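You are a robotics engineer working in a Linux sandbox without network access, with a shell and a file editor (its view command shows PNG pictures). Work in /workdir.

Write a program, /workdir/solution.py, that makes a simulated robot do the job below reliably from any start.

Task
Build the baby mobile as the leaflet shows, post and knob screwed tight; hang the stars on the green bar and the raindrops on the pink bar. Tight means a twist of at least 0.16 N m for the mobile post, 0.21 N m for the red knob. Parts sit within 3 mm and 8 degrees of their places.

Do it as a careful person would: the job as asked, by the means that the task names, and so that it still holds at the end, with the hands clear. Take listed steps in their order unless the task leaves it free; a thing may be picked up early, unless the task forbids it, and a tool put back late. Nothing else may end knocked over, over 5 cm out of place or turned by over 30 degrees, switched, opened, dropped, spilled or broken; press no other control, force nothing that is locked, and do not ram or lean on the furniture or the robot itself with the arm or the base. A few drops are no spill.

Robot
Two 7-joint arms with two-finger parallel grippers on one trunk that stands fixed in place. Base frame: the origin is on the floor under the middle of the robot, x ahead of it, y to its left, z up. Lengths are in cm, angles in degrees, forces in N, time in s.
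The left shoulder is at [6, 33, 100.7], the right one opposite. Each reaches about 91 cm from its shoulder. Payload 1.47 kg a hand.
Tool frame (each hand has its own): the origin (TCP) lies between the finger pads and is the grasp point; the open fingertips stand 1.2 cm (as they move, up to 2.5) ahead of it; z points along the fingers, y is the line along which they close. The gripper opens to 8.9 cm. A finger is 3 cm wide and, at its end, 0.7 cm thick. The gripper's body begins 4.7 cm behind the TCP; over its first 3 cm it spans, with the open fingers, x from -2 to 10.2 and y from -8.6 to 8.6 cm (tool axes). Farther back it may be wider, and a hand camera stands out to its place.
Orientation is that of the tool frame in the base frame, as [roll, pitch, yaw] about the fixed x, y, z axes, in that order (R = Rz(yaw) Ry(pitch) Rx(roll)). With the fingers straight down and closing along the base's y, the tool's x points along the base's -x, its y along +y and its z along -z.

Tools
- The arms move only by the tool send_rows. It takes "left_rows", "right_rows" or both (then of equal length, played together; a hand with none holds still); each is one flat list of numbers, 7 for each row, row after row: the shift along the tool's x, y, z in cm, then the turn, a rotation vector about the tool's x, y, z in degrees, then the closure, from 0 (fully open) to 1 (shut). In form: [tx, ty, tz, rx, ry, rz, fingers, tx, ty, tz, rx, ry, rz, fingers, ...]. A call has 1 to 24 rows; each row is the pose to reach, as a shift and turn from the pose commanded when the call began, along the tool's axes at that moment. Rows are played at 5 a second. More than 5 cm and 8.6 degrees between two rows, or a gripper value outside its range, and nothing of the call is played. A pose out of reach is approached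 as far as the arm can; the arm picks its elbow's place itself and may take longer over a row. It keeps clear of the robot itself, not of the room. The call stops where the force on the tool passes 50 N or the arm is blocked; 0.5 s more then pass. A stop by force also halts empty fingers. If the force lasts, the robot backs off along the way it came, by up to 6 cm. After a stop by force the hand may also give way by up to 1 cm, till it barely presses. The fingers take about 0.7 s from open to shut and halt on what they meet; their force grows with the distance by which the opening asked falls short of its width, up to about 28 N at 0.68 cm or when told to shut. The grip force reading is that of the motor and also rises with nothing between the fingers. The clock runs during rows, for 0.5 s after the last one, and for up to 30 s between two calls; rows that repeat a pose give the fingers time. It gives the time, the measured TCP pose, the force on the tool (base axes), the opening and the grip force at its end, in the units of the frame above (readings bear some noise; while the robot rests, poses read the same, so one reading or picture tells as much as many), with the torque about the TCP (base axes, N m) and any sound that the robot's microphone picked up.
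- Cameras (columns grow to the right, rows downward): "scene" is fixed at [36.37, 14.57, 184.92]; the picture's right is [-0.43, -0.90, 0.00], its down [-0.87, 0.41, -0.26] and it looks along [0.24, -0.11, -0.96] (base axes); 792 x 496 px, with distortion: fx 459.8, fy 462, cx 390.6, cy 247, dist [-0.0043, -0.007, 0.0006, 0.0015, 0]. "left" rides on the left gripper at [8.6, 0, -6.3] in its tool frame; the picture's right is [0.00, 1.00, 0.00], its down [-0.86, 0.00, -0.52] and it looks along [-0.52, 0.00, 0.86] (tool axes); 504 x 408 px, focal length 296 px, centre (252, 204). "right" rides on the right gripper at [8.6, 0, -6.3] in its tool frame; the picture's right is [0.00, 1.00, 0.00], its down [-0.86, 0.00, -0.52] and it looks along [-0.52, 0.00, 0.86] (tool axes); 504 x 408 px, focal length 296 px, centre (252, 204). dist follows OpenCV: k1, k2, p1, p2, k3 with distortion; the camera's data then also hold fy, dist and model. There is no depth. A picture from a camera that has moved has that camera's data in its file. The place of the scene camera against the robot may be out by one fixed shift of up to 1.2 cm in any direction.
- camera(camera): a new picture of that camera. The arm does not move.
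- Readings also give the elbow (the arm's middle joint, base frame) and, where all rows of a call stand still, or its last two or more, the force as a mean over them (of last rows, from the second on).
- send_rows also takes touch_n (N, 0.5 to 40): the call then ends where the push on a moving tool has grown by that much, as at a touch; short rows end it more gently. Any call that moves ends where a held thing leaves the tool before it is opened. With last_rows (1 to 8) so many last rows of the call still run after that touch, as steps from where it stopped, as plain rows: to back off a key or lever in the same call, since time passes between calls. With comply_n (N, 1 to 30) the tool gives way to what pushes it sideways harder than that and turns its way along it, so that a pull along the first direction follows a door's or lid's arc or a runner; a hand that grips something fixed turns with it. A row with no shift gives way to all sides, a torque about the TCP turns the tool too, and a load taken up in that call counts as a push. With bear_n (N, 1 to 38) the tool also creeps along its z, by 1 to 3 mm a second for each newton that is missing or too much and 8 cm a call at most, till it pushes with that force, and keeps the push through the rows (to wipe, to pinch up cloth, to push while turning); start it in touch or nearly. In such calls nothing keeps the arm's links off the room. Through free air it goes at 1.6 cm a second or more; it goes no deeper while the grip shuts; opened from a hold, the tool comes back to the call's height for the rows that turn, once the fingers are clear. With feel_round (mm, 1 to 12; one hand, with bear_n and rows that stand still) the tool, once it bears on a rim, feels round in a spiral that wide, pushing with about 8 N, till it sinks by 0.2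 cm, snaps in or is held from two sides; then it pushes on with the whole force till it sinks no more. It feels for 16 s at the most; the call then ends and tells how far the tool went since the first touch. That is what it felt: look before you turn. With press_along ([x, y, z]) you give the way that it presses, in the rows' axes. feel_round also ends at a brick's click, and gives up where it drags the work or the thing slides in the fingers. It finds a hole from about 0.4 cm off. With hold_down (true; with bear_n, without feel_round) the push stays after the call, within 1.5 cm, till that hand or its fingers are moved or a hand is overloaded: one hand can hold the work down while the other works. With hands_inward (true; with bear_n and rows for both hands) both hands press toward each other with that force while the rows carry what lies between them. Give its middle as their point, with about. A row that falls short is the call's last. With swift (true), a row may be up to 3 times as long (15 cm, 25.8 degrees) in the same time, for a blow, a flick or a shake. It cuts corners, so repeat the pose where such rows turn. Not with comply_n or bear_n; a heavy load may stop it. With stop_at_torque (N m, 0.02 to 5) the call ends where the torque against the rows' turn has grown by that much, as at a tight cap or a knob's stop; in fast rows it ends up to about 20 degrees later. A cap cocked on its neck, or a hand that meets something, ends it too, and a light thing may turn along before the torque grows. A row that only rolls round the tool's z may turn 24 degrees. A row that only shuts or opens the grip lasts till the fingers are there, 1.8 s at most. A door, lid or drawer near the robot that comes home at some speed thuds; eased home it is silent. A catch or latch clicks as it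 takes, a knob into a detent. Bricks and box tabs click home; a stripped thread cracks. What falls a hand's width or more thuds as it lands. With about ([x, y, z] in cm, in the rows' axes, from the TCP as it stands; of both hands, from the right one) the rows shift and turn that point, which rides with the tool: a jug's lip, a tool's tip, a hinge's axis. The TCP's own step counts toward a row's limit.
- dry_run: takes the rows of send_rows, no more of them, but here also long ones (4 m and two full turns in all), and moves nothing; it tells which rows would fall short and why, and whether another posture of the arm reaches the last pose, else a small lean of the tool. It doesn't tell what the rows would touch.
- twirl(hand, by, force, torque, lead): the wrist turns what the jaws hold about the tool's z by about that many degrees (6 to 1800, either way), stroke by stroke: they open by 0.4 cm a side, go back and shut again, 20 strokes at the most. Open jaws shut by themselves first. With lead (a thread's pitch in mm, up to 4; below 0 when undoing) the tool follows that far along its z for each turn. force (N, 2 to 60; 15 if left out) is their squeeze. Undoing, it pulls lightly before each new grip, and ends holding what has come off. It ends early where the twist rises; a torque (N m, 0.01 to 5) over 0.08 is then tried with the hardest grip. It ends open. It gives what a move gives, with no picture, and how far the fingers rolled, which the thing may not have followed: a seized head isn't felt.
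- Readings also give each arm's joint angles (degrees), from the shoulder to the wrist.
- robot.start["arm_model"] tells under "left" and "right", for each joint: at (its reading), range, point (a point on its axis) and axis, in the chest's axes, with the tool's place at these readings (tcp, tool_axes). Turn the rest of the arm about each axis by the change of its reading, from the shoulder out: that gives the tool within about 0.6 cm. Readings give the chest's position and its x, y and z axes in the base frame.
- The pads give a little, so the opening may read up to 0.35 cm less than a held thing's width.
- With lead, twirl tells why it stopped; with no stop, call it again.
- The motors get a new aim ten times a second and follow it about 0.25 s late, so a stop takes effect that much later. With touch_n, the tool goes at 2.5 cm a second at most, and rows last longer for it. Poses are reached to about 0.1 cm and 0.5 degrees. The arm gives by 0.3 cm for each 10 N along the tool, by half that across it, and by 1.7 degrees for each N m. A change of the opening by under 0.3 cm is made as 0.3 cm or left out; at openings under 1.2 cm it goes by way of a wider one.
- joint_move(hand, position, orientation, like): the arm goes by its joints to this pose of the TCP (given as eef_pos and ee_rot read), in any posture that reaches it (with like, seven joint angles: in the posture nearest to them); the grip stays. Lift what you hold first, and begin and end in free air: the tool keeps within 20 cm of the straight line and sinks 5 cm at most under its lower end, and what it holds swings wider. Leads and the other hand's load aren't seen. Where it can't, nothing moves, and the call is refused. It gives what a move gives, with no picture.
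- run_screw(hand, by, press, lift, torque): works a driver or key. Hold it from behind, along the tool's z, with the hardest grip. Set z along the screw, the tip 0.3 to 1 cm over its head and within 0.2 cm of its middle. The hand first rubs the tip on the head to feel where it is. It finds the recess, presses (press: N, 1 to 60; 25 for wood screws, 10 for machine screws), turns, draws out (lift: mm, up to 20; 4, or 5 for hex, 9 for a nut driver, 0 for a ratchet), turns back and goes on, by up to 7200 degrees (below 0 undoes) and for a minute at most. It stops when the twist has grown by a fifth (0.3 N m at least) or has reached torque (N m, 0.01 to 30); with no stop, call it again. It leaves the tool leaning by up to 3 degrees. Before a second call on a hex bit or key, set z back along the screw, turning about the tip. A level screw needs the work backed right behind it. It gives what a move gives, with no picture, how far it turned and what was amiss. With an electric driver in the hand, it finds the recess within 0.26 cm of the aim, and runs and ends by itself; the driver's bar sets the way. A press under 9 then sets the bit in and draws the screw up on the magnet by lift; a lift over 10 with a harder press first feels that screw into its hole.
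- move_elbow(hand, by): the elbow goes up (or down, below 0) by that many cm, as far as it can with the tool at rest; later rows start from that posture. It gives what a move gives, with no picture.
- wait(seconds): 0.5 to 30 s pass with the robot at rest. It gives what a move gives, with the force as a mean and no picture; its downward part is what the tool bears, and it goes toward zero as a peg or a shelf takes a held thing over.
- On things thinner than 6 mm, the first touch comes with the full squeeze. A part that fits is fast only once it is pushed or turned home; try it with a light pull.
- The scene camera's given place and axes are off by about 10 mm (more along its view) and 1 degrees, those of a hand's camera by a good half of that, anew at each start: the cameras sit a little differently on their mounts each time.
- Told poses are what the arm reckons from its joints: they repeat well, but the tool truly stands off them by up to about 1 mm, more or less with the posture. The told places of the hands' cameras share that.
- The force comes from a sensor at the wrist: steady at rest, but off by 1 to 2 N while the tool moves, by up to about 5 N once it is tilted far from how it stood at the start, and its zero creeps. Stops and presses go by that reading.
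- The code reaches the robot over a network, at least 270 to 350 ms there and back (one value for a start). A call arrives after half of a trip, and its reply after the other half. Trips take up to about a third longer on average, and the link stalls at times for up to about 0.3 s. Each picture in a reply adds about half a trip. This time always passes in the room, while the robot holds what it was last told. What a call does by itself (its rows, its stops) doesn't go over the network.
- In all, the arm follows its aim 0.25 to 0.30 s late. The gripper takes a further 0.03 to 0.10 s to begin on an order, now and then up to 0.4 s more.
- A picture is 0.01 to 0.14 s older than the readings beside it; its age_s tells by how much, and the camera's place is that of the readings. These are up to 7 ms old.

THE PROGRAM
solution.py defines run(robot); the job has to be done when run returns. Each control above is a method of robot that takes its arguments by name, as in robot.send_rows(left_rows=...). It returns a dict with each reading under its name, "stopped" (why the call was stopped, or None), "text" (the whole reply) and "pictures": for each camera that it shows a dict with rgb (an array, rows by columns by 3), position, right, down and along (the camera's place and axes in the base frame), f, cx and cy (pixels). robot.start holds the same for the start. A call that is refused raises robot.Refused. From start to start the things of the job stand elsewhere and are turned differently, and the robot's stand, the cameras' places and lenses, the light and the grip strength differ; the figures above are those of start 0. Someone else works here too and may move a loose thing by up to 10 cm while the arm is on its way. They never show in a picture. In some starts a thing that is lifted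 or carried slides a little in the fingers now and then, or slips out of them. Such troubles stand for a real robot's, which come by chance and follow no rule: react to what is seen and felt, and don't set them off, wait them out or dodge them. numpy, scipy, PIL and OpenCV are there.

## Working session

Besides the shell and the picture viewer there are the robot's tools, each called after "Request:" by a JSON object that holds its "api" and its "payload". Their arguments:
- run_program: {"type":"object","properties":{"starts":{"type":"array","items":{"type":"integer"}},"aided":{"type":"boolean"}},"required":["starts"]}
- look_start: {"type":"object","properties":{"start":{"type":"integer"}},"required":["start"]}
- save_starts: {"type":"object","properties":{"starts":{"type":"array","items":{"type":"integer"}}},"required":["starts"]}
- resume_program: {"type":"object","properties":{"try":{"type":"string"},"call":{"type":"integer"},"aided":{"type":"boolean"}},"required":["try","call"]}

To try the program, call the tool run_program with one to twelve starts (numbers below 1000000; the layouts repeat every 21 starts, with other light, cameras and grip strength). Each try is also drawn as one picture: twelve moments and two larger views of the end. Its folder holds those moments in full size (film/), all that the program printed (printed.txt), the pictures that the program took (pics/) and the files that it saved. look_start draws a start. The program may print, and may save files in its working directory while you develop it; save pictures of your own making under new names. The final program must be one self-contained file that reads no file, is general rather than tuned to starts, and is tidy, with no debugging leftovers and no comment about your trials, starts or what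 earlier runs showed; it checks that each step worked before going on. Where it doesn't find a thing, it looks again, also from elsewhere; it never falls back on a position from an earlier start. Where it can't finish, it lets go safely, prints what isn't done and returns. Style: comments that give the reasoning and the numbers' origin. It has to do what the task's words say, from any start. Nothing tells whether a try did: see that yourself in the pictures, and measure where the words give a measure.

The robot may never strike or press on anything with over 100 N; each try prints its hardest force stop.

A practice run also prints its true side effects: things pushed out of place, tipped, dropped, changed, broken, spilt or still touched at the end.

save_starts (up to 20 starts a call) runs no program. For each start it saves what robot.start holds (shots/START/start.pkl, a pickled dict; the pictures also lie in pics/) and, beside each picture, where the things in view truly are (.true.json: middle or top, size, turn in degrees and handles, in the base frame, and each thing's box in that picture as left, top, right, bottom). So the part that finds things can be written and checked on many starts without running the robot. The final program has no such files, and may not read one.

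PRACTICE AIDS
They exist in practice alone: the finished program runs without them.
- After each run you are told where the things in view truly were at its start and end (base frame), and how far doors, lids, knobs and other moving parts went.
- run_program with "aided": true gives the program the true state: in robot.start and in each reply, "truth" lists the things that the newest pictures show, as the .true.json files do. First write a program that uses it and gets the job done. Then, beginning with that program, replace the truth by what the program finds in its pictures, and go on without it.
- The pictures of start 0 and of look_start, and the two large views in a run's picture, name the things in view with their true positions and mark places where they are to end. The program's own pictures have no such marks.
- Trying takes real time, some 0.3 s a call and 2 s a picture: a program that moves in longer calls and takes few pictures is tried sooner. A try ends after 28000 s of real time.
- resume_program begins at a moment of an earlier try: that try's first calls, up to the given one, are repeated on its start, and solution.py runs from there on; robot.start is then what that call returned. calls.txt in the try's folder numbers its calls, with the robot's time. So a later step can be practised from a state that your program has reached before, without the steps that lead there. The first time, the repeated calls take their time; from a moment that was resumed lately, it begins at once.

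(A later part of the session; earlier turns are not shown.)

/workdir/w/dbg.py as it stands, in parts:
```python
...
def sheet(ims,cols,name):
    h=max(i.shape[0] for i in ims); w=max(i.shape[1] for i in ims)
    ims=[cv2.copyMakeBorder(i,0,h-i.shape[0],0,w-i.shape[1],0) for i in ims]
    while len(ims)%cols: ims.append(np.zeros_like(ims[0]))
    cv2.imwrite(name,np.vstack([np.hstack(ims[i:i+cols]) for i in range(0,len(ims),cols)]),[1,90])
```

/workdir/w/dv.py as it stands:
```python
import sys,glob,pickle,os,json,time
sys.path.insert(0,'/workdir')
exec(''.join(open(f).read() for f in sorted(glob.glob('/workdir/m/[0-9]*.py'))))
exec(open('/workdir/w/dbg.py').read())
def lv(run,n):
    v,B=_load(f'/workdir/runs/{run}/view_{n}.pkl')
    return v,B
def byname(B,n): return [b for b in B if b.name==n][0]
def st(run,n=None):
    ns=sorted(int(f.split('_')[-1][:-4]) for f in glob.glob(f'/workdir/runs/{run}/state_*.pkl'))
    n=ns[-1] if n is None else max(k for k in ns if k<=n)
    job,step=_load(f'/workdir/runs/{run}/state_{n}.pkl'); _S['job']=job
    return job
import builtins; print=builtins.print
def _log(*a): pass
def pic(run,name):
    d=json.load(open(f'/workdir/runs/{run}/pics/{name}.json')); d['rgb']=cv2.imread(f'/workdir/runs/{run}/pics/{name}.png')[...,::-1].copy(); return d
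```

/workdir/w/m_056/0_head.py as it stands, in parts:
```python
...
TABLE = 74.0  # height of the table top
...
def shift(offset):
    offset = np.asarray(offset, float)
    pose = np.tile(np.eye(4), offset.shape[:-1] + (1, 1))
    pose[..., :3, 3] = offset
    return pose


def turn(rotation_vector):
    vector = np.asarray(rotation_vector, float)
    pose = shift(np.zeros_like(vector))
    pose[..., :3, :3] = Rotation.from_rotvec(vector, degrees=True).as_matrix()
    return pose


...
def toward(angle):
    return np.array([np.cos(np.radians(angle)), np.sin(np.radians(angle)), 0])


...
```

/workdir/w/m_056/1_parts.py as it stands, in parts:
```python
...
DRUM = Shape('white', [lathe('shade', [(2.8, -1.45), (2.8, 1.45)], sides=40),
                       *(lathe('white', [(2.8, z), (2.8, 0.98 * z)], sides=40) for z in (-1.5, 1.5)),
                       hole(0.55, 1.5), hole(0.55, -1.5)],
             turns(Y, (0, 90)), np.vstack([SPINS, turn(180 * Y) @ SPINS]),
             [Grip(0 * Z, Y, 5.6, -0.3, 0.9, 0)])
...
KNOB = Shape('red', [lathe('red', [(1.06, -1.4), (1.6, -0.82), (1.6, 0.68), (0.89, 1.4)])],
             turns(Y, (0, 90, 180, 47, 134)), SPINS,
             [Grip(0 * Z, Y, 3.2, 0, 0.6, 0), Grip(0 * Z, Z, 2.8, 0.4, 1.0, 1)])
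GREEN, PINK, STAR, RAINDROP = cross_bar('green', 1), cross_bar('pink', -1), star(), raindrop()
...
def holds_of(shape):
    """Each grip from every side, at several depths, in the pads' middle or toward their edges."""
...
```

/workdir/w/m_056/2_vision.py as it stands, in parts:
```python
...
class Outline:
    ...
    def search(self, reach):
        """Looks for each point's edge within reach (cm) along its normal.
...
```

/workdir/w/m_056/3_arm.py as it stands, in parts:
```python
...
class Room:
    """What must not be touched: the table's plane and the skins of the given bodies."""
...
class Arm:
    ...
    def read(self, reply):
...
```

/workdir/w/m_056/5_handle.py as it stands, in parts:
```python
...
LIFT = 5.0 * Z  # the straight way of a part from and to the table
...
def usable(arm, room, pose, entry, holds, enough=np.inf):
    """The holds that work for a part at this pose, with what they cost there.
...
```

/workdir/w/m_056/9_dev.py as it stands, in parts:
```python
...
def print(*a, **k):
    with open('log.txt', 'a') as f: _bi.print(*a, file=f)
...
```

Request:
{"api": "run_program", "payload": {"starts": [225,226,227,228,229,230,231,232,233,234,235,241]}}

```text
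start 225: the program ran to its end; ended at 1687 s after 904 calls; force stops 0; side effects: none; picture: runs/057_start225/film.png
truly, at the start (base frame, cm): mobile foot middle [68.9, 4.7, 75.9], turned -166.0 degrees; mobile drum middle [85.0, -1.2, 75.5], turned -41.0 degrees; green cross bar middle [53.6, 30.7, 74.8], turned -81.0 degrees; pink cross bar middle [77.1, 16.7, 74.8], turned 0.0 degrees; wooden star middle [58.9, -10.1, 74.8], turned -90.0 degrees; wooden star middle [80.3, -25.4, 74.8], turned -108.0 degrees; wooden raindrop middle [55.5, -18.5, 74.8], turned -75.0 degrees; wooden raindrop middle [71.4, -13.7, 74.8], turned -71.0 degrees; mobile post middle [78.9, 30.9, 75.6], turned 46.0 degrees; red knob middle [50.3, 4.6, 75.4], turned 79.0 degrees
truly, at the end (base frame, cm): mobile foot middle [61.9, 5.9, 75.9], turned -141.0 degrees; mobile drum middle [61.9, 5.9, 94.9], turned -75.0 degrees; green cross bar middle [61.9, 6.0, 97.2], turned -6.0 degrees; pink cross bar middle [61.9, 6.0, 97.2], turned 84.0 degrees; wooden star middle [73.0, 4.9, 93.9], turned 84.0 degrees; wooden star middle [50.7, 7.2, 93.9], turned -96.0 degrees; wooden raindrop middle [63.1, 17.3, 93.4], turned 174.0 degrees; wooden raindrop middle [60.8, -5.3, 93.4], turned -6.0 degrees; mobile post middle [61.9, 5.9, 87.8], turned -143.0 degrees; red knob middle [61.9, 5.9, 99.4], turned 35.0 degrees
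Done: looking round.
Done: finding the parts.
Done: placing the foot.
Done: making room.
Done: screwing the post tight.
Done: stacking the drum.
Done: stacking the green bar.
Done: stacking the pink bar.
Done: screwing the knob tight.
Done: hanging the first star.
Done: hanging the second star.
Done: hanging the first raindrop.
Done: hanging the second raindrop.
Done: the last check.

start 226: the program ran to its end; ended at 1633 s after 921 calls; force stops 0; side effects: none; picture: runs/057_start226/film.png
truly, at the start (base frame, cm): mobile foot middle [67.2, 1.5, 75.9], turned -100.0 degrees; mobile drum middle [77.8, 16.1, 75.5], turned -112.0 degrees; green cross bar middle [52.9, 33.4, 74.8], turned -86.0 degrees; pink cross bar middle [59.4, 29.7, 74.8], turned -94.0 degrees; wooden star middle [55.2, -14.5, 74.8], turned -92.0 degrees; wooden star middle [77.9, -22.9, 74.8], turned -124.0 degrees; wooden raindrop middle [59.2, -27.0, 74.8], turned -113.0 degrees; wooden raindrop middle [75.4, -11.9, 74.8], turned -79.0 degrees; mobile post middle [82.7, 28.5, 75.6], turned 156.0 degrees; red knob middle [71.5, 40.1, 75.4], turned 167.0 degrees
truly, at the end (base frame, cm): mobile foot middle [60.5, 2.2, 75.9], turned 126.0 degrees; mobile drum middle [60.5, 2.2, 94.9], turned 86.0 degrees; green cross bar middle [60.5, 2.3, 97.2], turned -160.0 degrees; pink cross bar middle [60.5, 2.2, 97.2], turned -71.0 degrees; wooden star middle [49.9, -1.5, 93.9], turned -70.0 degrees; wooden star middle [71.0, 6.1, 93.9], turned 110.0 degrees; wooden raindrop middle [56.8, 12.9, 93.4], turned -161.0 degrees; wooden raindrop middle [64.3, -8.3, 93.4], turned 20.0 degrees; mobile post middle [60.5, 2.2, 87.8], turned 47.0 degrees; red knob middle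 [60.5, 2.2, 99.4], turned 1.0 degrees
Done: looking round.
Done: finding the parts.
Done: placing the foot.
Done: making room.
Done: screwing the post tight.
Done: stacking the drum.
Done: stacking the green bar.
Done: stacking the pink bar.
Done: screwing the knob tight.
Done: hanging the first star.
Done: hanging the second star.
Done: hanging the first raindrop.
Done: hanging the second raindrop.
Done: the last check.

start 227: the program ran to its end; ended at 1455 s after 695 calls; force stops 0; side effects: none; picture: runs/057_start227/film.png
truly, at the start (base frame, cm): mobile foot middle [61.4, 5.4, 75.9], turned 139.0 degrees; mobile drum middle [67.3, 29.1, 75.5], turned 143.0 degrees; green cross bar middle [53.0, 33.4, 74.8], turned -87.0 degrees; pink cross bar middle [58.7, 34.2, 74.8], turned -95.0 degrees; wooden star middle [59.3, -11.0, 74.8], turned -80.0 degrees; wooden star middle [77.2, -26.5, 74.8], turned -109.0 degrees; wooden raindrop middle [63.0, -26.8, 74.8], turned -130.0 degrees; wooden raindrop middle [70.7, -13.8, 74.8], turned -87.0 degrees; mobile post middle [79.8, -7.7, 75.6], turned -106.0 degrees; red knob middle [81.4, 32.0, 75.4], turned 67.0 degrees
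truly, at the end (base frame, cm): mobile foot middle [61.4, 5.2, 75.9], turned 98.0 degrees; mobile drum middle [61.3, 5.1, 94.9], turned 64.0 degrees; green cross bar middle [61.3, 5.2, 97.2], turned -31.0 degrees; pink cross bar middle [61.3, 5.2, 97.2], turned -121.0 degrees; wooden star middle [59.3, -11.0, 74.8], turned -80.0 degrees; wooden star middle [77.2, -26.5, 74.8], turned -109.0 degrees; wooden raindrop middle [63.0, -26.8, 74.8], turned -130.0 degrees; wooden raindrop middle [70.7, -13.8, 74.8], turned -87.0 degrees; mobile post middle [61.4, 5.2, 87.8], turned 111.0 degrees; red knob middle [88.2, 62.6, 75.5], turned 140.0 degrees
Done: looking round.
Done: finding the parts.
Done: placing the foot.
Done: making room.
Trying again: the left arm did not arrive: stopped in row 4 (left hand): the held thing left the tool; the commanded pose is now the measured one.
Trying again: the post sits oddly in the fingers.
Done: screwing the post tight.
Trying again: the drum slipped out of the fingers.
Done: stacking the drum.
Done: stacking the green bar.
Done: stacking the pink bar.
Trying again: the knob slipped out of the fingers.
Trying again: the knob is out of reach.
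Trying again: the knob is out of reach.
Trying again: the knob is out of reach.
Trying again: the knob is out of reach.
Trying again: the knob is out of reach.
Trying again: the knob is out of reach.
Trying again: the knob is out of reach.
Trying again: the knob is out of reach.
Trying again: the knob is out of reach.
Trying again: the knob is out of reach.
Trying again: the knob cannot be taken as planned.
Trying again: the knob is out of reach.
Trying again: the knob is out of reach.
Trying again: the knob is out of reach.
Not done: screwing the knob tight, hanging the first star, hanging the second star, hanging the first raindrop, hanging the second raindrop, the last check.

start 228: the program ran to its end; ended at 1741 s after 957 calls; force stops 0; side effects: none; picture: runs/057_start228/film.png
truly, at the start (base frame, cm): mobile foot middle [63.8, 2.1, 75.9], turned -5.0 degrees; mobile drum middle [68.1, 32.7, 75.5], turned 36.0 degrees; green cross bar middle [51.6, 25.4, 74.8], turned 90.0 degrees; pink cross bar middle [58.4, 31.3, 74.8], turned -99.0 degrees; wooden star middle [54.5, -14.0, 74.8], turned -80.0 degrees; wooden star middle [78.7, -23.3, 74.8], turned -127.0 degrees; wooden raindrop middle [58.6, -22.5, 74.8], turned -84.0 degrees; wooden raindrop middle [74.8, -10.8, 74.8], turned -86.0 degrees; mobile post middle [88.4, 8.8, 75.6], turned -64.0 degrees; red knob middle [76.5, 17.7, 75.4], turned 135.0 degrees
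truly, at the end (base frame, cm): mobile foot middle [61.2, 5.1, 75.9], turned 177.0 degrees; mobile drum middle [61.2, 5.1, 94.9], turned -178.0 degrees; green cross bar middle [61.2, 5.1, 97.2], turned -4.0 degrees; pink cross bar middle [61.2, 5.1, 97.2], turned -94.0 degrees; wooden star middle [50.1, 5.8, 93.9], turned -94.0 degrees; wooden star middle [72.2, 4.2, 93.9], turned 86.0 degrees; wooden raindrop middle [62.0, 16.2, 93.4], turned 176.0 degrees; wooden raindrop middle [60.4, -6.2, 93.4], turned -4.0 degrees; mobile post middle [61.2, 5.1, 87.8], turned -41.0 degrees; red knob middle [61.2, 5.1, 99.4], turned -5.0 degrees
Done: looking round.
Done: finding the parts.
Done: placing the foot.
Done: making room.
Done: screwing the post tight.
Done: stacking the drum.
Done: stacking the green bar.
Done: stacking the pink bar.
Done: screwing the knob tight.
Done: hanging the first star.
Done: hanging the second star.
Done: hanging the first raindrop.
Done: hanging the second raindrop.
Done: the last check.

start 229: the program ran to its end; ended at 1685 s after 925 calls; force stops 0; side effects: none; picture: runs/057_start229/film.png
truly, at the start (base frame, cm): mobile foot middle [69.0, 0.5, 75.9], turned 179.0 degrees; mobile drum middle [73.9, 31.2, 75.5], turned 25.0 degrees; green cross bar middle [54.0, 31.0, 74.8], turned -90.0 degrees; pink cross bar middle [59.8, 38.0, 74.8], turned 87.0 degrees; wooden star middle [58.1, -12.3, 74.8], turned -84.0 degrees; wooden star middle [71.6, -22.7, 74.8], turned -98.0 degrees; wooden raindrop middle [58.1, -22.7, 74.8], turned -95.0 degrees; wooden raindrop middle [70.6, -12.5, 74.8], turned -81.0 degrees; mobile post middle [53.2, 4.4, 75.6], turned -133.0 degrees; red knob middle [83.3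, 10.8, 75.4], turned 24.0 degrees
truly, at the end (base frame, cm): mobile foot middle [60.8, 2.9, 75.9], turned 27.0 degrees; mobile drum middle [60.9, 2.9, 94.9], turned -164.0 degrees; green cross bar middle [60.9, 2.9, 97.2], turned -5.0 degrees; pink cross bar middle [60.9, 2.9, 97.2], turned -95.0 degrees; wooden star middle [72.2, 2.0, 93.9], turned 85.0 degrees; wooden star middle [49.8, 3.9, 93.9], turned -95.0 degrees; wooden raindrop middle [61.8, 14.2, 93.4], turned 175.0 degrees; wooden raindrop middle [60.1, -8.3, 93.4], turned -4.0 degrees; mobile post middle [60.8, 2.9, 87.8], turned 8.0 degrees; red knob middle [60.8, 2.9, 99.4], turned -162.0 degrees
Done: looking round.
Done: finding the parts.
Done: placing the foot.
Done: making room.
Done: screwing the post tight.
Done: stacking the drum.
Done: stacking the green bar.
Done: stacking the pink bar.
Trying again: the knob cannot be taken as planned.
Done: screwing the knob tight.
Done: hanging the first star.
Done: hanging the second star.
Done: hanging the first raindrop.
Done: hanging the second raindrop.
Done: the last check.

start 230: the program ran to its end; ended at 1633 s after 903 calls; force stops 0; side effects: none; picture: runs/057_start230/film.png
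truly, at the start (base frame, cm): mobile foot middle [67.3, -0.8, 75.9], turned -72.0 degrees; mobile drum middle [82.4, 13.1, 75.5], turned -160.0 degrees; green cross bar middle [54.0, 26.0, 74.8], turned -90.0 degrees; pink cross bar middle [61.8, 33.8, 74.8], turned 83.0 degrees; wooden star middle [58.1, -17.3, 74.8], turned -84.0 degrees; wooden star middle [71.6, -27.7, 74.8], turned -98.0 degrees; wooden raindrop middle [58.1, -27.7, 74.8], turned -95.0 degrees; wooden raindrop middle [70.6, -17.5, 74.8], turned -81.0 degrees; mobile post middle [51.2, 7.7, 75.6], turned 96.0 degrees; red knob middle [72.6, 24.2, 75.4], turned 80.0 degrees
truly, at the end (base frame, cm): mobile foot middle [63.5, 10.6, 75.9], turned 169.0 degrees; mobile drum middle [63.5, 10.6, 94.9], turned -44.0 degrees; green cross bar middle [63.5, 10.7, 97.2], turned 175.0 degrees; pink cross bar middle [63.5, 10.7, 97.2], turned 85.0 degrees; wooden star middle [52.3, 11.7, 93.9], turned -95.0 degrees; wooden star middle [74.6, 9.6, 93.9], turned 85.0 degrees; wooden raindrop middle [64.4, 21.9, 93.4], turned 175.0 degrees; wooden raindrop middle [62.5, -0.6, 93.4], turned -5.0 degrees; mobile post middle [63.5, 10.6, 87.8], turned 75.0 degrees; red knob middle [63.5, 10.6, 99.4], turned -57.0 degrees
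Done: looking round.
Done: finding the parts.
Done: placing the foot.
Done: making room.
Done: screwing the post tight.
Done: stacking the drum.
Done: stacking the green bar.
Done: stacking the pink bar.
Done: screwing the knob tight.
Done: hanging the first star.
Done: hanging the second star.
Done: hanging the first raindrop.
Done: hanging the second raindrop.
Done: the last check.

start 231: the program ran to its end; ended at 1840 s after 1029 calls; force stops 0; side effects: none; picture: runs/057_start231/film.png
truly, at the start (base frame, cm): mobile foot middle [58.6, 2.3, 75.9], turned 176.0 degrees; mobile drum middle [71.7, 17.8, 75.5], turned -98.0 degrees; green cross bar middle [54.0, 29.3, 74.8], turned -88.0 degrees; pink cross bar middle [60.5, 26.8, 74.8], turned 86.0 degrees; wooden star middle [58.9, -13.0, 74.8], turned -85.0 degrees; wooden star middle [76.2, -25.4, 74.8], turned -123.0 degrees; wooden raindrop middle [59.2, -24.9, 74.8], turned -118.0 degrees; wooden raindrop middle [79.2, -13.8, 74.8], turned -83.0 degrees; mobile post middle [69.1, 28.0, 76.1], turned 175.0 degrees; red knob middle [73.4, 2.8, 75.4], turned 120.0 degrees
truly, at the end (base frame, cm): mobile foot middle [57.5, 5.5, 75.9], turned -29.0 degrees; mobile drum middle [57.6, 5.5, 94.9], turned 168.0 degrees; green cross bar middle [57.6, 5.5, 97.2], turned -155.0 degrees; pink cross bar middle [57.6, 5.5, 97.2], turned 115.0 degrees; wooden star middle [47.3, 0.7, 93.9], turned 115.0 degrees; wooden star middle [67.8, 10.4, 93.9], turned 115.0 degrees; wooden raindrop middle [52.7, 15.7, 93.4], turned -155.0 degrees; wooden raindrop middle [62.3, -4.7, 93.4], turned 24.0 degrees; mobile post middle [57.5, 5.5, 87.8], turned -60.0 degrees; red knob middle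 [57.5, 5.5, 99.4], turned 49.0 degrees
Done: looking round.
Done: finding the parts.
Done: placing the foot.
Done: making room.
Trying again: the post is not between the fingers.
Done: screwing the post tight.
Done: stacking the drum.
Done: stacking the green bar.
Done: stacking the pink bar.
Done: screwing the knob tight.
Trying again: the star slipped out of the fingers.
Done: hanging the first star.
Done: hanging the second star.
Done: hanging the first raindrop.
Done: hanging the second raindrop.
Done: the last check.

start 232: the program ran to its end; ended at 1513 s after 891 calls; force stops 0; side effects: none; picture: runs/057_start232/film.png
truly, at the start (base frame, cm): mobile foot middle [59.3, 4.0, 75.9], turned 12.0 degrees; mobile drum middle [71.2, 40.8, 75.5], turned -175.0 degrees; green cross bar middle [52.3, 29.5, 74.8], turned 79.0 degrees; pink cross bar middle [59.9, 33.7, 74.8], turned 90.0 degrees; wooden star middle [56.5, -15.1, 74.8], turned -95.0 degrees; wooden star middle [70.6, -22.1, 74.8], turned -86.0 degrees; wooden raindrop middle [59.2, -27.3, 74.8], turned -70.0 degrees; wooden raindrop middle [69.0, -12.5, 74.8], turned -91.0 degrees; mobile post middle [78.3, 28.0, 75.6], turned 163.0 degrees; red knob middle [72.2, 17.9, 75.4], turned -134.0 degrees
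truly, at the end (base frame, cm): mobile foot middle [60.4, 4.3, 75.9], turned -135.0 degrees; mobile drum middle [60.4, 4.2, 94.9], turned -10.0 degrees; green cross bar middle [60.4, 4.3, 97.2], turned -159.0 degrees; pink cross bar middle [60.4, 4.2, 97.2], turned 111.0 degrees; wooden star middle [70.9, 8.3, 93.9], turned 111.0 degrees; wooden star middle [49.8, 0.3, 93.9], turned -69.0 degrees; wooden raindrop middle [56.5, 14.8, 93.4], turned -159.0 degrees; wooden raindrop middle [64.4, -6.2, 93.4], turned 20.0 degrees; mobile post middle [60.4, 4.3, 87.8], turned 14.0 degrees; red knob middle [60.4, 4.3, 99.4], turned 152.0 degrees
Done: looking round.
Done: finding the parts.
Done: placing the foot.
Done: making room.
Done: screwing the post tight.
Done: stacking the drum.
Done: stacking the green bar.
Done: stacking the pink bar.
Done: screwing the knob tight.
Done: hanging the first star.
Done: hanging the second star.
Done: hanging the first raindrop.
Done: hanging the second raindrop.
Done: the last check.

start 233: the program ran to its end; ended at 1793 s after 989 calls; force stops 0; side effects: none; picture: runs/057_start233/film.png
truly, at the start (base frame, cm): mobile foot middle [67.9, -6.7, 75.9], turned -178.0 degrees; mobile drum middle [85.4, 18.3, 75.5], turned -22.0 degrees; green cross bar middle [64.1, 29.7, 74.8], turned 94.0 degrees; pink cross bar middle [70.2, 21.0, 74.8], turned -90.0 degrees; wooden star middle [68.1, -22.3, 74.8], turned -84.0 degrees; wooden star middle [81.6, -32.7, 74.8], turned -98.0 degrees; wooden raindrop middle [68.1, -32.7, 74.8], turned -95.0 degrees; wooden raindrop middle [80.6, -22.5, 74.8], turned -81.0 degrees; mobile post middle [60.9, 7.8, 75.2], turned 138.0 degrees; red knob middle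 [74.9, 31.2, 75.4], turned 174.0 degrees
truly, at the end (base frame, cm): mobile foot middle [66.4, 18.6, 75.9], turned -47.0 degrees; mobile drum middle [66.3, 18.6, 94.9], turned 79.0 degrees; green cross bar middle [66.3, 18.6, 97.2], turned -164.0 degrees; pink cross bar middle [66.3, 18.7, 97.2], turned 105.0 degrees; wooden star middle [55.5, 15.6, 93.9], turned -74.0 degrees; wooden star middle [77.1, 21.8, 93.9], turned 105.0 degrees; wooden raindrop middle [63.4, 29.4, 93.4], turned -165.0 degrees; wooden raindrop middle [69.4, 7.8, 93.4], turned 15.0 degrees; mobile post middle [66.4, 18.6, 87.8], turned -37.0 degrees; red knob middle [66.4, 18.6, 99.4], turned 5.0 degrees
Done: looking round.
Done: finding the parts.
Done: placing the foot.
Done: making room.
Done: screwing the post tight.
Done: stacking the drum.
Done: stacking the green bar.
Done: stacking the pink bar.
Done: screwing the knob tight.
Done: hanging the first star.
Done: hanging the second star.
Done: hanging the first raindrop.
Done: hanging the second raindrop.
Done: the last check.

start 234: the program ran to its end; ended at 1938 s after 1097 calls; force stops 0; side effects: none; picture: runs/057_start234/film.png
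truly, at the start (base frame, cm): mobile foot middle [62.2, -7.1, 75.9], turned -156.0 degrees; mobile drum middle [85.5, 25.6, 75.5], turned 71.0 degrees; green cross bar middle [53.8, 23.6, 74.8], turned 78.0 degrees; pink cross bar middle [73.7, 33.9, 74.8], turned -95.0 degrees; wooden star middle [58.8, -22.9, 74.8], turned -70.0 degrees; wooden star middle [70.3, -30.0, 74.8], turned -90.0 degrees; wooden raindrop middle [70.7, -38.9, 74.8], turned -75.0 degrees; wooden raindrop middle [71.8, -21.7, 74.8], turned -87.0 degrees; mobile post middle [87.1, -0.1, 75.6], turned 26.0 degrees; red knob middle [69.4, 7.5, 75.4], turned 142.0 degrees
truly, at the end (base frame, cm): mobile foot middle [56.1, -2.3, 75.9], turned 52.0 degrees; mobile drum middle [56.1, -2.3, 94.9], turned -52.0 degrees; green cross bar middle [56.1, -2.3, 97.2], turned -156.0 degrees; pink cross bar middle [56.1, -2.3, 97.2], turned -66.0 degrees; wooden star middle [45.8, -6.9, 93.9], turned -65.0 degrees; wooden star middle [66.5, 2.4, 93.9], turned 114.0 degrees; wooden raindrop middle [60.7, -12.5, 93.4], turned 24.0 degrees; wooden raindrop middle [51.6, 7.9, 93.4], turned -157.0 degrees; mobile post middle [56.1, -2.3, 87.8], turned 0.0 degrees; red knob middle [56.1, -2.3, 99.4], turned 36.0 degrees
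Done: looking round.
Done: finding the parts.
Done: placing the foot.
Done: making room.
Done: screwing the post tight.
Trying again: the drum is not on its seat.
Done: stacking the drum.
Done: stacking the green bar.
Done: stacking the pink bar.
Done: screwing the knob tight.
Done: hanging the first star.
Done: hanging the second star.
Done: hanging the first raindrop.
Done: hanging the second raindrop.
Done: the last check.

start 235: the program ran to its end; ended at 2010 s after 1087 calls; force stops 0; side effects: none; picture: runs/057_start235/film.png
truly, at the start (base frame, cm): mobile foot middle [63.3, -7.3, 75.9], turned 106.0 degrees; mobile drum middle [80.1, 20.3, 75.5], turned -78.0 degrees; green cross bar middle [59.3, 19.0, 74.8], turned -89.0 degrees; pink cross bar middle [65.2, 21.0, 74.8], turned -90.0 degrees; wooden star middle [62.3, -23.3, 74.8], turned -89.0 degrees; wooden star middle [80.3, -36.8, 74.8], turned -77.0 degrees; wooden raindrop middle [67.1, -34.6, 74.8], turned -115.0 degrees; wooden raindrop middle [75.9, -21.6, 74.8], turned -106.0 degrees; mobile post middle [71.7, 15.6, 75.6], turned -102.0 degrees; red knob middle [79.2, 0.3, 75.4], turned 50.0 degrees
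truly, at the end (base frame, cm): mobile foot middle [61.3, 7.1, 75.9], turned 11.0 degrees; mobile drum middle [61.4, 7.0, 94.9], turned 154.0 degrees; green cross bar middle [61.3, 7.1, 97.2], turned -162.0 degrees; pink cross bar middle [61.3, 7.1, 97.2], turned -71.0 degrees; wooden star middle [72.1, 10.5, 93.9], turned 104.0 degrees; wooden star middle [50.7, 3.6, 93.9], turned -72.0 degrees; wooden raindrop middle [57.7, 17.8, 93.4], turned -161.0 degrees; wooden raindrop middle [64.9, -3.7, 93.4], turned 18.0 degrees; mobile post middle [61.3, 7.1, 87.8], turned 88.0 degrees; red knob middle [61.3, 7.1, 99.4], turned -55.0 degrees
Done: looking round.
Done: finding the parts.
Done: placing the foot.
Done: making room.
Done: screwing the post tight.
Done: stacking the drum.
Done: stacking the green bar.
Done: stacking the pink bar.
Done: screwing the knob tight.
Trying again: the star slipped out of the fingers.
Done: hanging the first star.
Done: hanging the second star.
Done: hanging the first raindrop.
Done: hanging the second raindrop.
Done: the last check.

start 241: the program ran to its end; ended at 1575 s after 866 calls; force stops 0; side effects: none; picture: runs/057_start241/film.png
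truly, at the start (base frame, cm): mobile foot middle [56.0, 33.2, 75.9], turned -139.0 degrees; mobile drum middle [49.1, 50.2, 75.5], turned 175.0 degrees; green cross bar middle [32.3, 43.7, 74.8], turned -44.0 degrees; pink cross bar middle [31.0, 52.5, 74.8], turned -44.0 degrees; wooden star middle [59.7, 18.1, 74.8], turned -49.0 degrees; wooden star middle [82.2, 18.2, 74.8], turned -19.0 degrees; wooden raindrop middle [70.2, 8.2, 74.8], turned -48.0 degrees; wooden raindrop middle [76.6, 30.5, 74.8], turned -44.0 degrees; mobile post middle [63.1, 58.4, 75.6], turned -7.0 degrees; red knob middle [37.4, 59.1, 75.4], turned -72.0 degrees
truly, at the end (base frame, cm): mobile foot middle [55.9, 33.0, 75.9], turned -137.0 degrees; mobile drum middle [55.9, 33.0, 94.9], turned 144.0 degrees; green cross bar middle [55.9, 33.0, 97.2], turned 180.0 degrees; pink cross bar middle [55.9, 33.0, 97.2], turned 90.0 degrees; wooden star middle [67.1, 32.9, 93.9], turned 90.0 degrees; wooden star middle [44.7, 33.0, 93.9], turned -90.0 degrees; wooden raindrop middle [55.9, 21.7, 93.4], turned 0.0 degrees; wooden raindrop middle [55.9, 44.2, 93.4], turned 179.0 degrees; mobile post middle [55.9, 33.0, 87.8], turned 12.0 degrees; red knob middle [55.9, 33.0, 99.4], turned -104.0 degrees
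Done: looking round.
Done: finding the parts.
Done: placing the foot.
Done: making room.
Done: screwing the post tight.
Done: stacking the drum.
Done: stacking the green bar.
Done: stacking the pink bar.
Done: screwing the knob tight.
Done: hanging the first star.
Done: hanging the second star.
Done: hanging the first raindrop.
Done: hanging the second raindrop.
Done: the last check.
```

View /workdir/runs/057_start227/film.png

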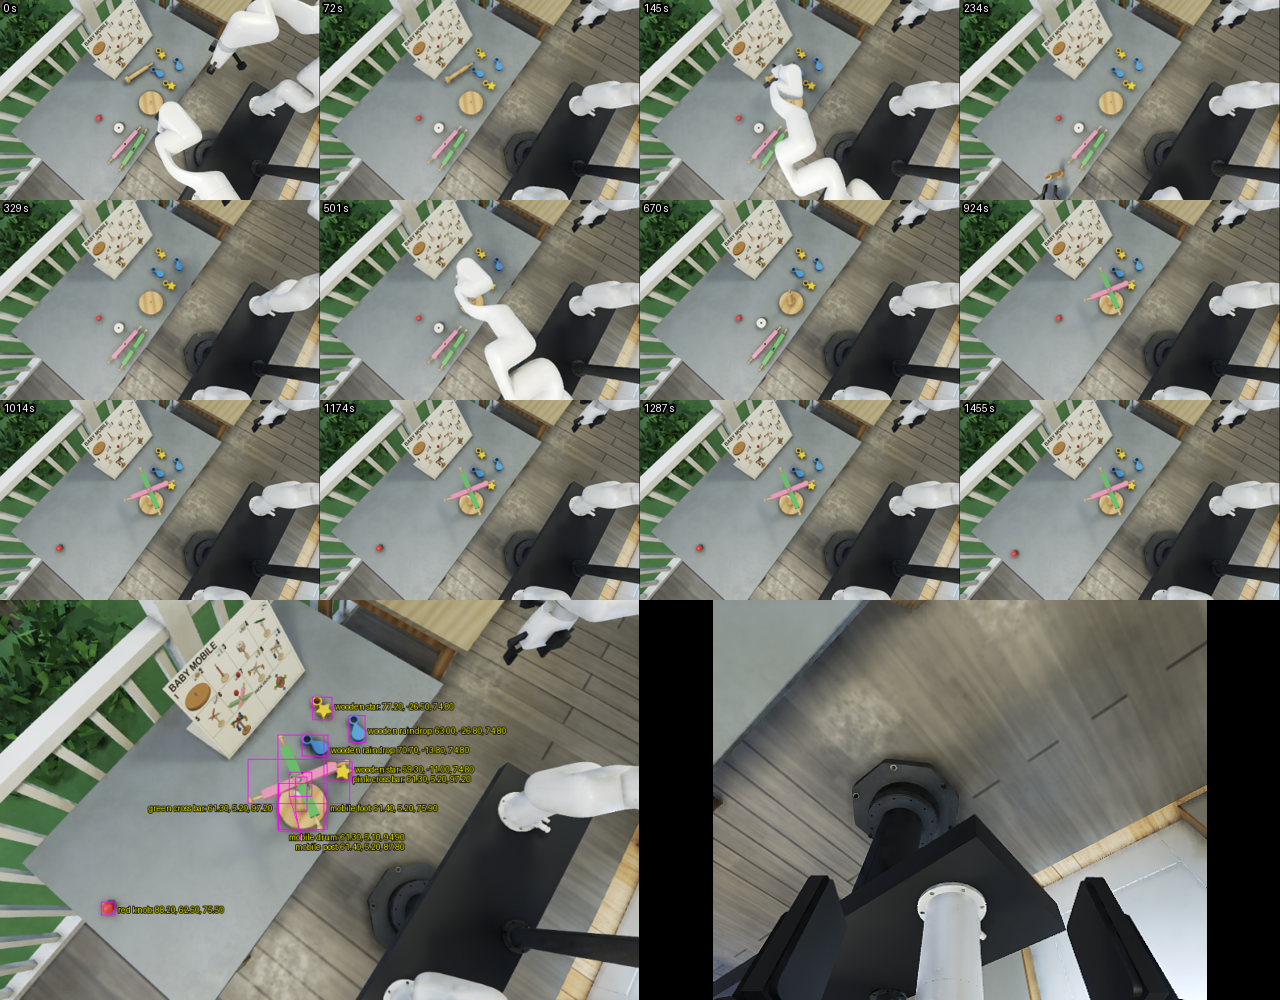

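```bash
cd /workdir/runs/057_start227; cat > /workdir/w/sheet.py <<'E'
import sys,glob,re
from PIL import Image, ImageDraw
run,a,b=sys.argv[1],int(sys.argv[2]),int(sys.argv[3])
num=lambda f:int(re.search(r'pics/(\d+)_',f).group(1))
fs=[f for f in sorted(glob.glob(f'/workdir/runs/{run}/pics/*.png'),key=num) if a<=num(f)<=b]
print(len(fs))
W,H=336,272; cols=6
im=Image.new('RGB',(cols*W,((len(fs)+cols-1)//cols)*H))
for k,f in enumerate(fs):
    p=Image.open(f).resize((W,H)); ImageDraw.Draw(p).text((3,3),f.split('/')[-1],fill=(255,255,0)); im.paste(p,((k%cols)*W,(k//cols)*H))
im.save('/workdir/w/sheet.png')
E
ls pics/*.png | sed 's#pics/##;s#.png##' | sort -n | tail -90 | tr '\n' ' '; awk '$2>800' calls.txt | awk '{printf "%s:%s:%s  ", $1,$2,$4} END {print ""}' | cut -c1-5000
```

```text
213_left 216_left 220_left 223_left 253_left 259_left 359_left 365_left 370_scene 373_left 376_left 380_left 383_left 392_left 395_left 402_scene 405_left 408_left 412_left 415_left 424_left 427_left 431_left 434_left 445_left 449_scene 452_left 455_left 460_left 463_left 472_left 475_left 478_left 481_left 489_left 493_scene 496_left 499_left 503_left 506_left 514_left 517_left 521_left 524_left 536_left 540_scene 543_left 546_left 550_left 553_left 560_left 563_left 570_scene 573_left 577_left 581_scene 585_left 590_left 594_scene 597_left 601_left 608_scene 612_left 617_left 621_scene 624_left 628_left 637_scene 641_left 646_left 650_scene 653_left 657_left 664_scene 668_left 673_left 677_scene 680_left 684_left 688_left 693_left 704_scene 707_left 711_left 716_scene 720_left 725_left 729_scene 732_left 736_left 432:800.9:send_rows  433:802.2:wait  434:802.5:camera  435:806.4:send_rows  436:807.7:wait  437:807.9:camera  438:810.2:send_rows  439:811.5:wait  440:811.8:camera  441:813.5:send_rows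  442:814.6:send_rows  443:818.8:send_rows  444:824.7:send_rows  445:825.9:send_rows  446:827.5:send_rows  447:828.8:wait  448:829.1:camera  449:834.1:send_rows  450:836.3:joint_move  451:837.7:send_rows  452:838.0:camera  453:842.8:send_rows  454:844.1:wait  455:844.4:camera  456:849.5:send_rows  457:850.8:wait  458:851.1:camera  459:857.3:send_rows  460:859.2:send_rows  461:860.5:wait  462:860.8:camera  463:862.8:send_rows  464:864.1:wait  465:864.4:camera  466:865.9:send_rows  467:868.8:send_rows  468:869.8:send_rows  469:870.8:send_rows  470:871.9:send_rows  471:873.1:send_rows  472:874.4:wait  473:874.7:camera  474:876.5:send_rows  475:877.8:wait  476:878.1:camera  477:885.4:send_rows  478:886.6:wait  479:886.9:camera  480:889.5:send_rows  481:890.8:wait  482:891.1:camera  483:893.6:send_rows  484:894.7:send_rows  485:895.7:send_rows  486:900.0:send_rows  487:902.6:send_rows  488:908.3:send_rows  489:909.3:send_rows  490:910.8:send_rows  491:912.1:send_rows  492:913.7:send_rows  493:915.0:wait  494:915.3:camera  495:920.8:send_rows  496:922.5:joint_move  497:923.9:send_rows  498:924.2:camera  499:929.9:send_rows  500:931.2:wait  501:931.5:camera  502:936.6:send_rows  503:937.9:wait  504:938.2:camera  505:944.4:send_rows  506:948.7:send_rows  507:950.0:wait  508:950.3:camera  509:952.7:send_rows  510:954.0:wait  511:954.3:camera  512:956.7:send_rows  513:959.7:send_rows  514:960.7:send_rows  515:961.8:send_rows  516:963.2:send_rows  517:964.5:wait  518:964.8:camera  519:966.6:send_rows  520:967.9:wait  521:968.2:camera  522:971.1:send_rows  523:972.4:send_rows  524:975.2:send_rows  525:979.1:send_rows  526:980.8:send_rows  527:981.1:camera  528:987.5:send_rows  529:988.7:wait  530:989.0:camera  531:995.2:send_rows  532:997.8:send_rows  533:999.1:wait  534:999.4:camera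  535:1008.5:send_rows  536:1012.4:send_rows  537:1014.1:joint_move  538:1014.4:camera  539:1021.4:send_rows  540:1022.5:move_elbow  541:1023.8:wait  542:1024.1:camera  543:1025.4:move_elbow  544:1029.7:send_rows  545:1030.8:move_elbow  546:1032.1:wait  547:1032.3:camera  548:1037.1:move_elbow  549:1040.4:send_rows  550:1042.5:joint_move  551:1042.8:camera  552:1048.4:send_rows  553:1049.7:wait  554:1049.9:camera  555:1056.0:send_rows  556:1058.6:send_rows  557:1059.9:wait  558:1060.2:camera  559:1066.1:send_rows  560:1071.3:send_rows  561:1074.5:send_rows  562:1084.5:send_rows  563:1087.9:send_rows  564:1089.4:joint_move  565:1089.7:camera  566:1095.8:send_rows  567:1096.9:move_elbow  568:1098.2:wait  569:1098.5:camera  570:1099.8:move_elbow  571:1104.9:send_rows  572:1106.0:move_elbow  573:1107.3:wait  574:1107.6:camera  575:1112.5:move_elbow  576:1115.8:send_rows  577:1117.1:joint_move  578:1117.4:camera  579:1123.0:send_rows  580:1124.2:wait  581:1124.5:camera  582:1130.5:send_rows  583:1133.1:send_rows  584:1134.4:wait  585:1134.7:camera  586:1140.6:send_rows  587:1145.9:send_rows  588:1149.4:send_rows  589:1160.4:send_rows  590:1166.2:send_rows  591:1170.8:send_rows  592:1172.6:move_elbow  593:1174.1:joint_move  594:1174.4:camera  595:1180.6:send_rows  596:1181.7:move_elbow  597:1183.0:wait  598:1183.3:camera  599:1184.5:move_elbow  600:1188.9:send_rows  601:1190.0:move_elbow  602:1191.3:wait  603:1191.6:camera  604:1198.4:move_elbow  605:1202.5:send_rows  606:1204.7:joint_move  607:1204.9:camera  608:1211.1:send_rows  609:1212.4:wait  610:1212.7:camera  611:1218.5:send_rows  612:1221.0:send_rows  613:1222.3:wait  614:1222.5:camera  615:1230.7:send_rows  616:1236.4:send_rows  617:1241.0:send_rows  618:1252.9:send_rows  619:1254.5:send_rows  620:1256.0:joint_move  621:1256.3:camera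  622:1262.7:send_rows  623:1263.8:move_elbow  624:1265.1:wait  625:1265.4:camera  626:1266.7:move_elbow  627:1271.0:send_rows  628:1272.2:move_elbow  629:1273.5:wait  630:1273.7:camera  631:1281.6:move_elbow  632:1285.2:send_rows  633:1286.5:joint_move  634:1286.8:camera  635:1292.8:send_rows  636:1294.1:wait  637:1294.3:camera  638:1300.3:send_rows  639:1302.7:send_rows  640:1304.0:wait  641:1304.3:camera  642:1310.7:send_rows  643:1313.8:send_rows  644:1315.0:wait  645:1315.3:camera  646:1318.6:send_rows  647:1323.0:send_rows  648:1325.2:send_rows  649:1326.5:wait  650:1326.8:camera  651:1330.4:send_rows  652:1331.4:send_rows  653:1332.4:send_rows  654:1333.6:send_rows  655:1339.2:send_rows  656:1341.4:send_rows  657:1342.6:send_rows  658:1344.0:send_rows  659:1348.0:send_rows  660:1349.6:send_rows  661:1349.9:camera  662:1355.7:send_rows  663:1357.0:wait  664:1357.3:camera  665:1362.7:send_rows  666:1364.3:move_elbow  667:1365.6:wait  668:1365.9:camera  669:1375.7:send_rows  670:1384.1:send_rows  671:1389.7:send_rows  672:1391.1:joint_move  673:1391.3:camera  674:1398.3:send_rows  675:1399.4:move_elbow  676:1400.7:wait  677:1401.0:camera  678:1402.3:move_elbow  679:1407.5:se
```

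```bash
cd /workdir; python w/sheet.py 057_start227 543 736; cat > w/reach.py <<'E'
exec(open('/workdir/w/dv.py').read())
job=st('053_start201',0); arm=job.arms[0]
room=Room([])
print(arm.chain.lengths,arm.chain.wrist_back,arm.chain.wrist_side,arm.chain.shoulder,arm.chain.range)
for name,shape in (('knob',KNOB),('drum',DRUM),('star',STAR),('drop',RAINDROP),('bar',GREEN)):
    for k,rest in enumerate(shape.rests):
        row=[]
        for yaw in (0,45,90,135,180):
            far=0
            for d in np.arange(74,94,1.0):
                pose=shift(arm.chain.shoulder*(X+Y)+d*toward(18)+TABLE*Z)@turn((yaw+18)*Z)@rest
                h=usable(arm,room,pose,LIFT,holds_of(shape),1)
                if h.count: far=d; best=pose@h.poses[0]
            row.append((far,round(np.degrees(np.arcsin(-best[2,2])))))
        print(name,k,row)
E
OMP_NUM_THREADS=1 python w/reach.py | sed 's/np.float64//g'
```

```text
44
[29.77 35.11] 24.678222931562942 7.606815397853886 [  5.99  32.99 100.69] [[-175.  175.]
 [-116.  118.]
 [-175.  175.]
 [  -3.  181.]
 [-175.  175.]
 [ -95.  178.]
 [-175.  175.]]
knob 0 [((88.0), 45), ((88.0), 45), ((88.0), 45), ((88.0), 45), ((88.0), 45)]
knob 1 [((88.0), 45), ((86.0), 29), ((87.0), 45), ((86.0), 29), ((88.0), 45)]
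knob 2 [((88.0), 45), ((88.0), 45), ((88.0), 45), ((88.0), 45), ((88.0), 45)]
knob 3 [((87.0), 47), ((87.0), 30), ((83.0), 52), ((85.0), 28), ((88.0), 43)]
knob 4 [((88.0), 44), ((85.0), 29), ((83.0), 51), ((87.0), 29), ((87.0), 46)]
drum 0 [((88.0), 45), ((88.0), 45), ((88.0), 45), ((88.0), 45), ((88.0), 45)]
drum 1 [((88.0), 45), ((87.0), 49), ((88.0), 45), ((87.0), 49), ((88.0), 45)]
star 0 [((85.0), 45), ((83.0), 45), ((83.0), 30), ((88.0), 30), ((89.0), 45)]
star 1 [((89.0), 45), ((89.0), 21), ((88.0), 45), ((89.0), 21), ((89.0), 45)]
star 2 [((88.0), 22), ((85.0), 27), ((91.0), 27), ((85.0), 27), ((88.0), 22)]
drop 0 [((89.0), 45), ((88.0), 30), ((83.0), 30), ((88.0), 30), ((90.0), 45)]
drop 1 [(0, 45), ((85.0), 23), ((89.0), 53), ((85.0), 23), (0, 23)]
bar 0 [((93.0), 45), ((88.0), 30), (0, 30), ((88.0), 30), ((93.0), 45)]
bar 1 [((93.0), 45), ((88.0), 30), (0, 30), ((88.0), 30), ((93.0), 45)]
bar 2 [((93.0), 45), ((88.0), 30), (0, 30), ((88.0), 30), ((93.0), 45)]
```

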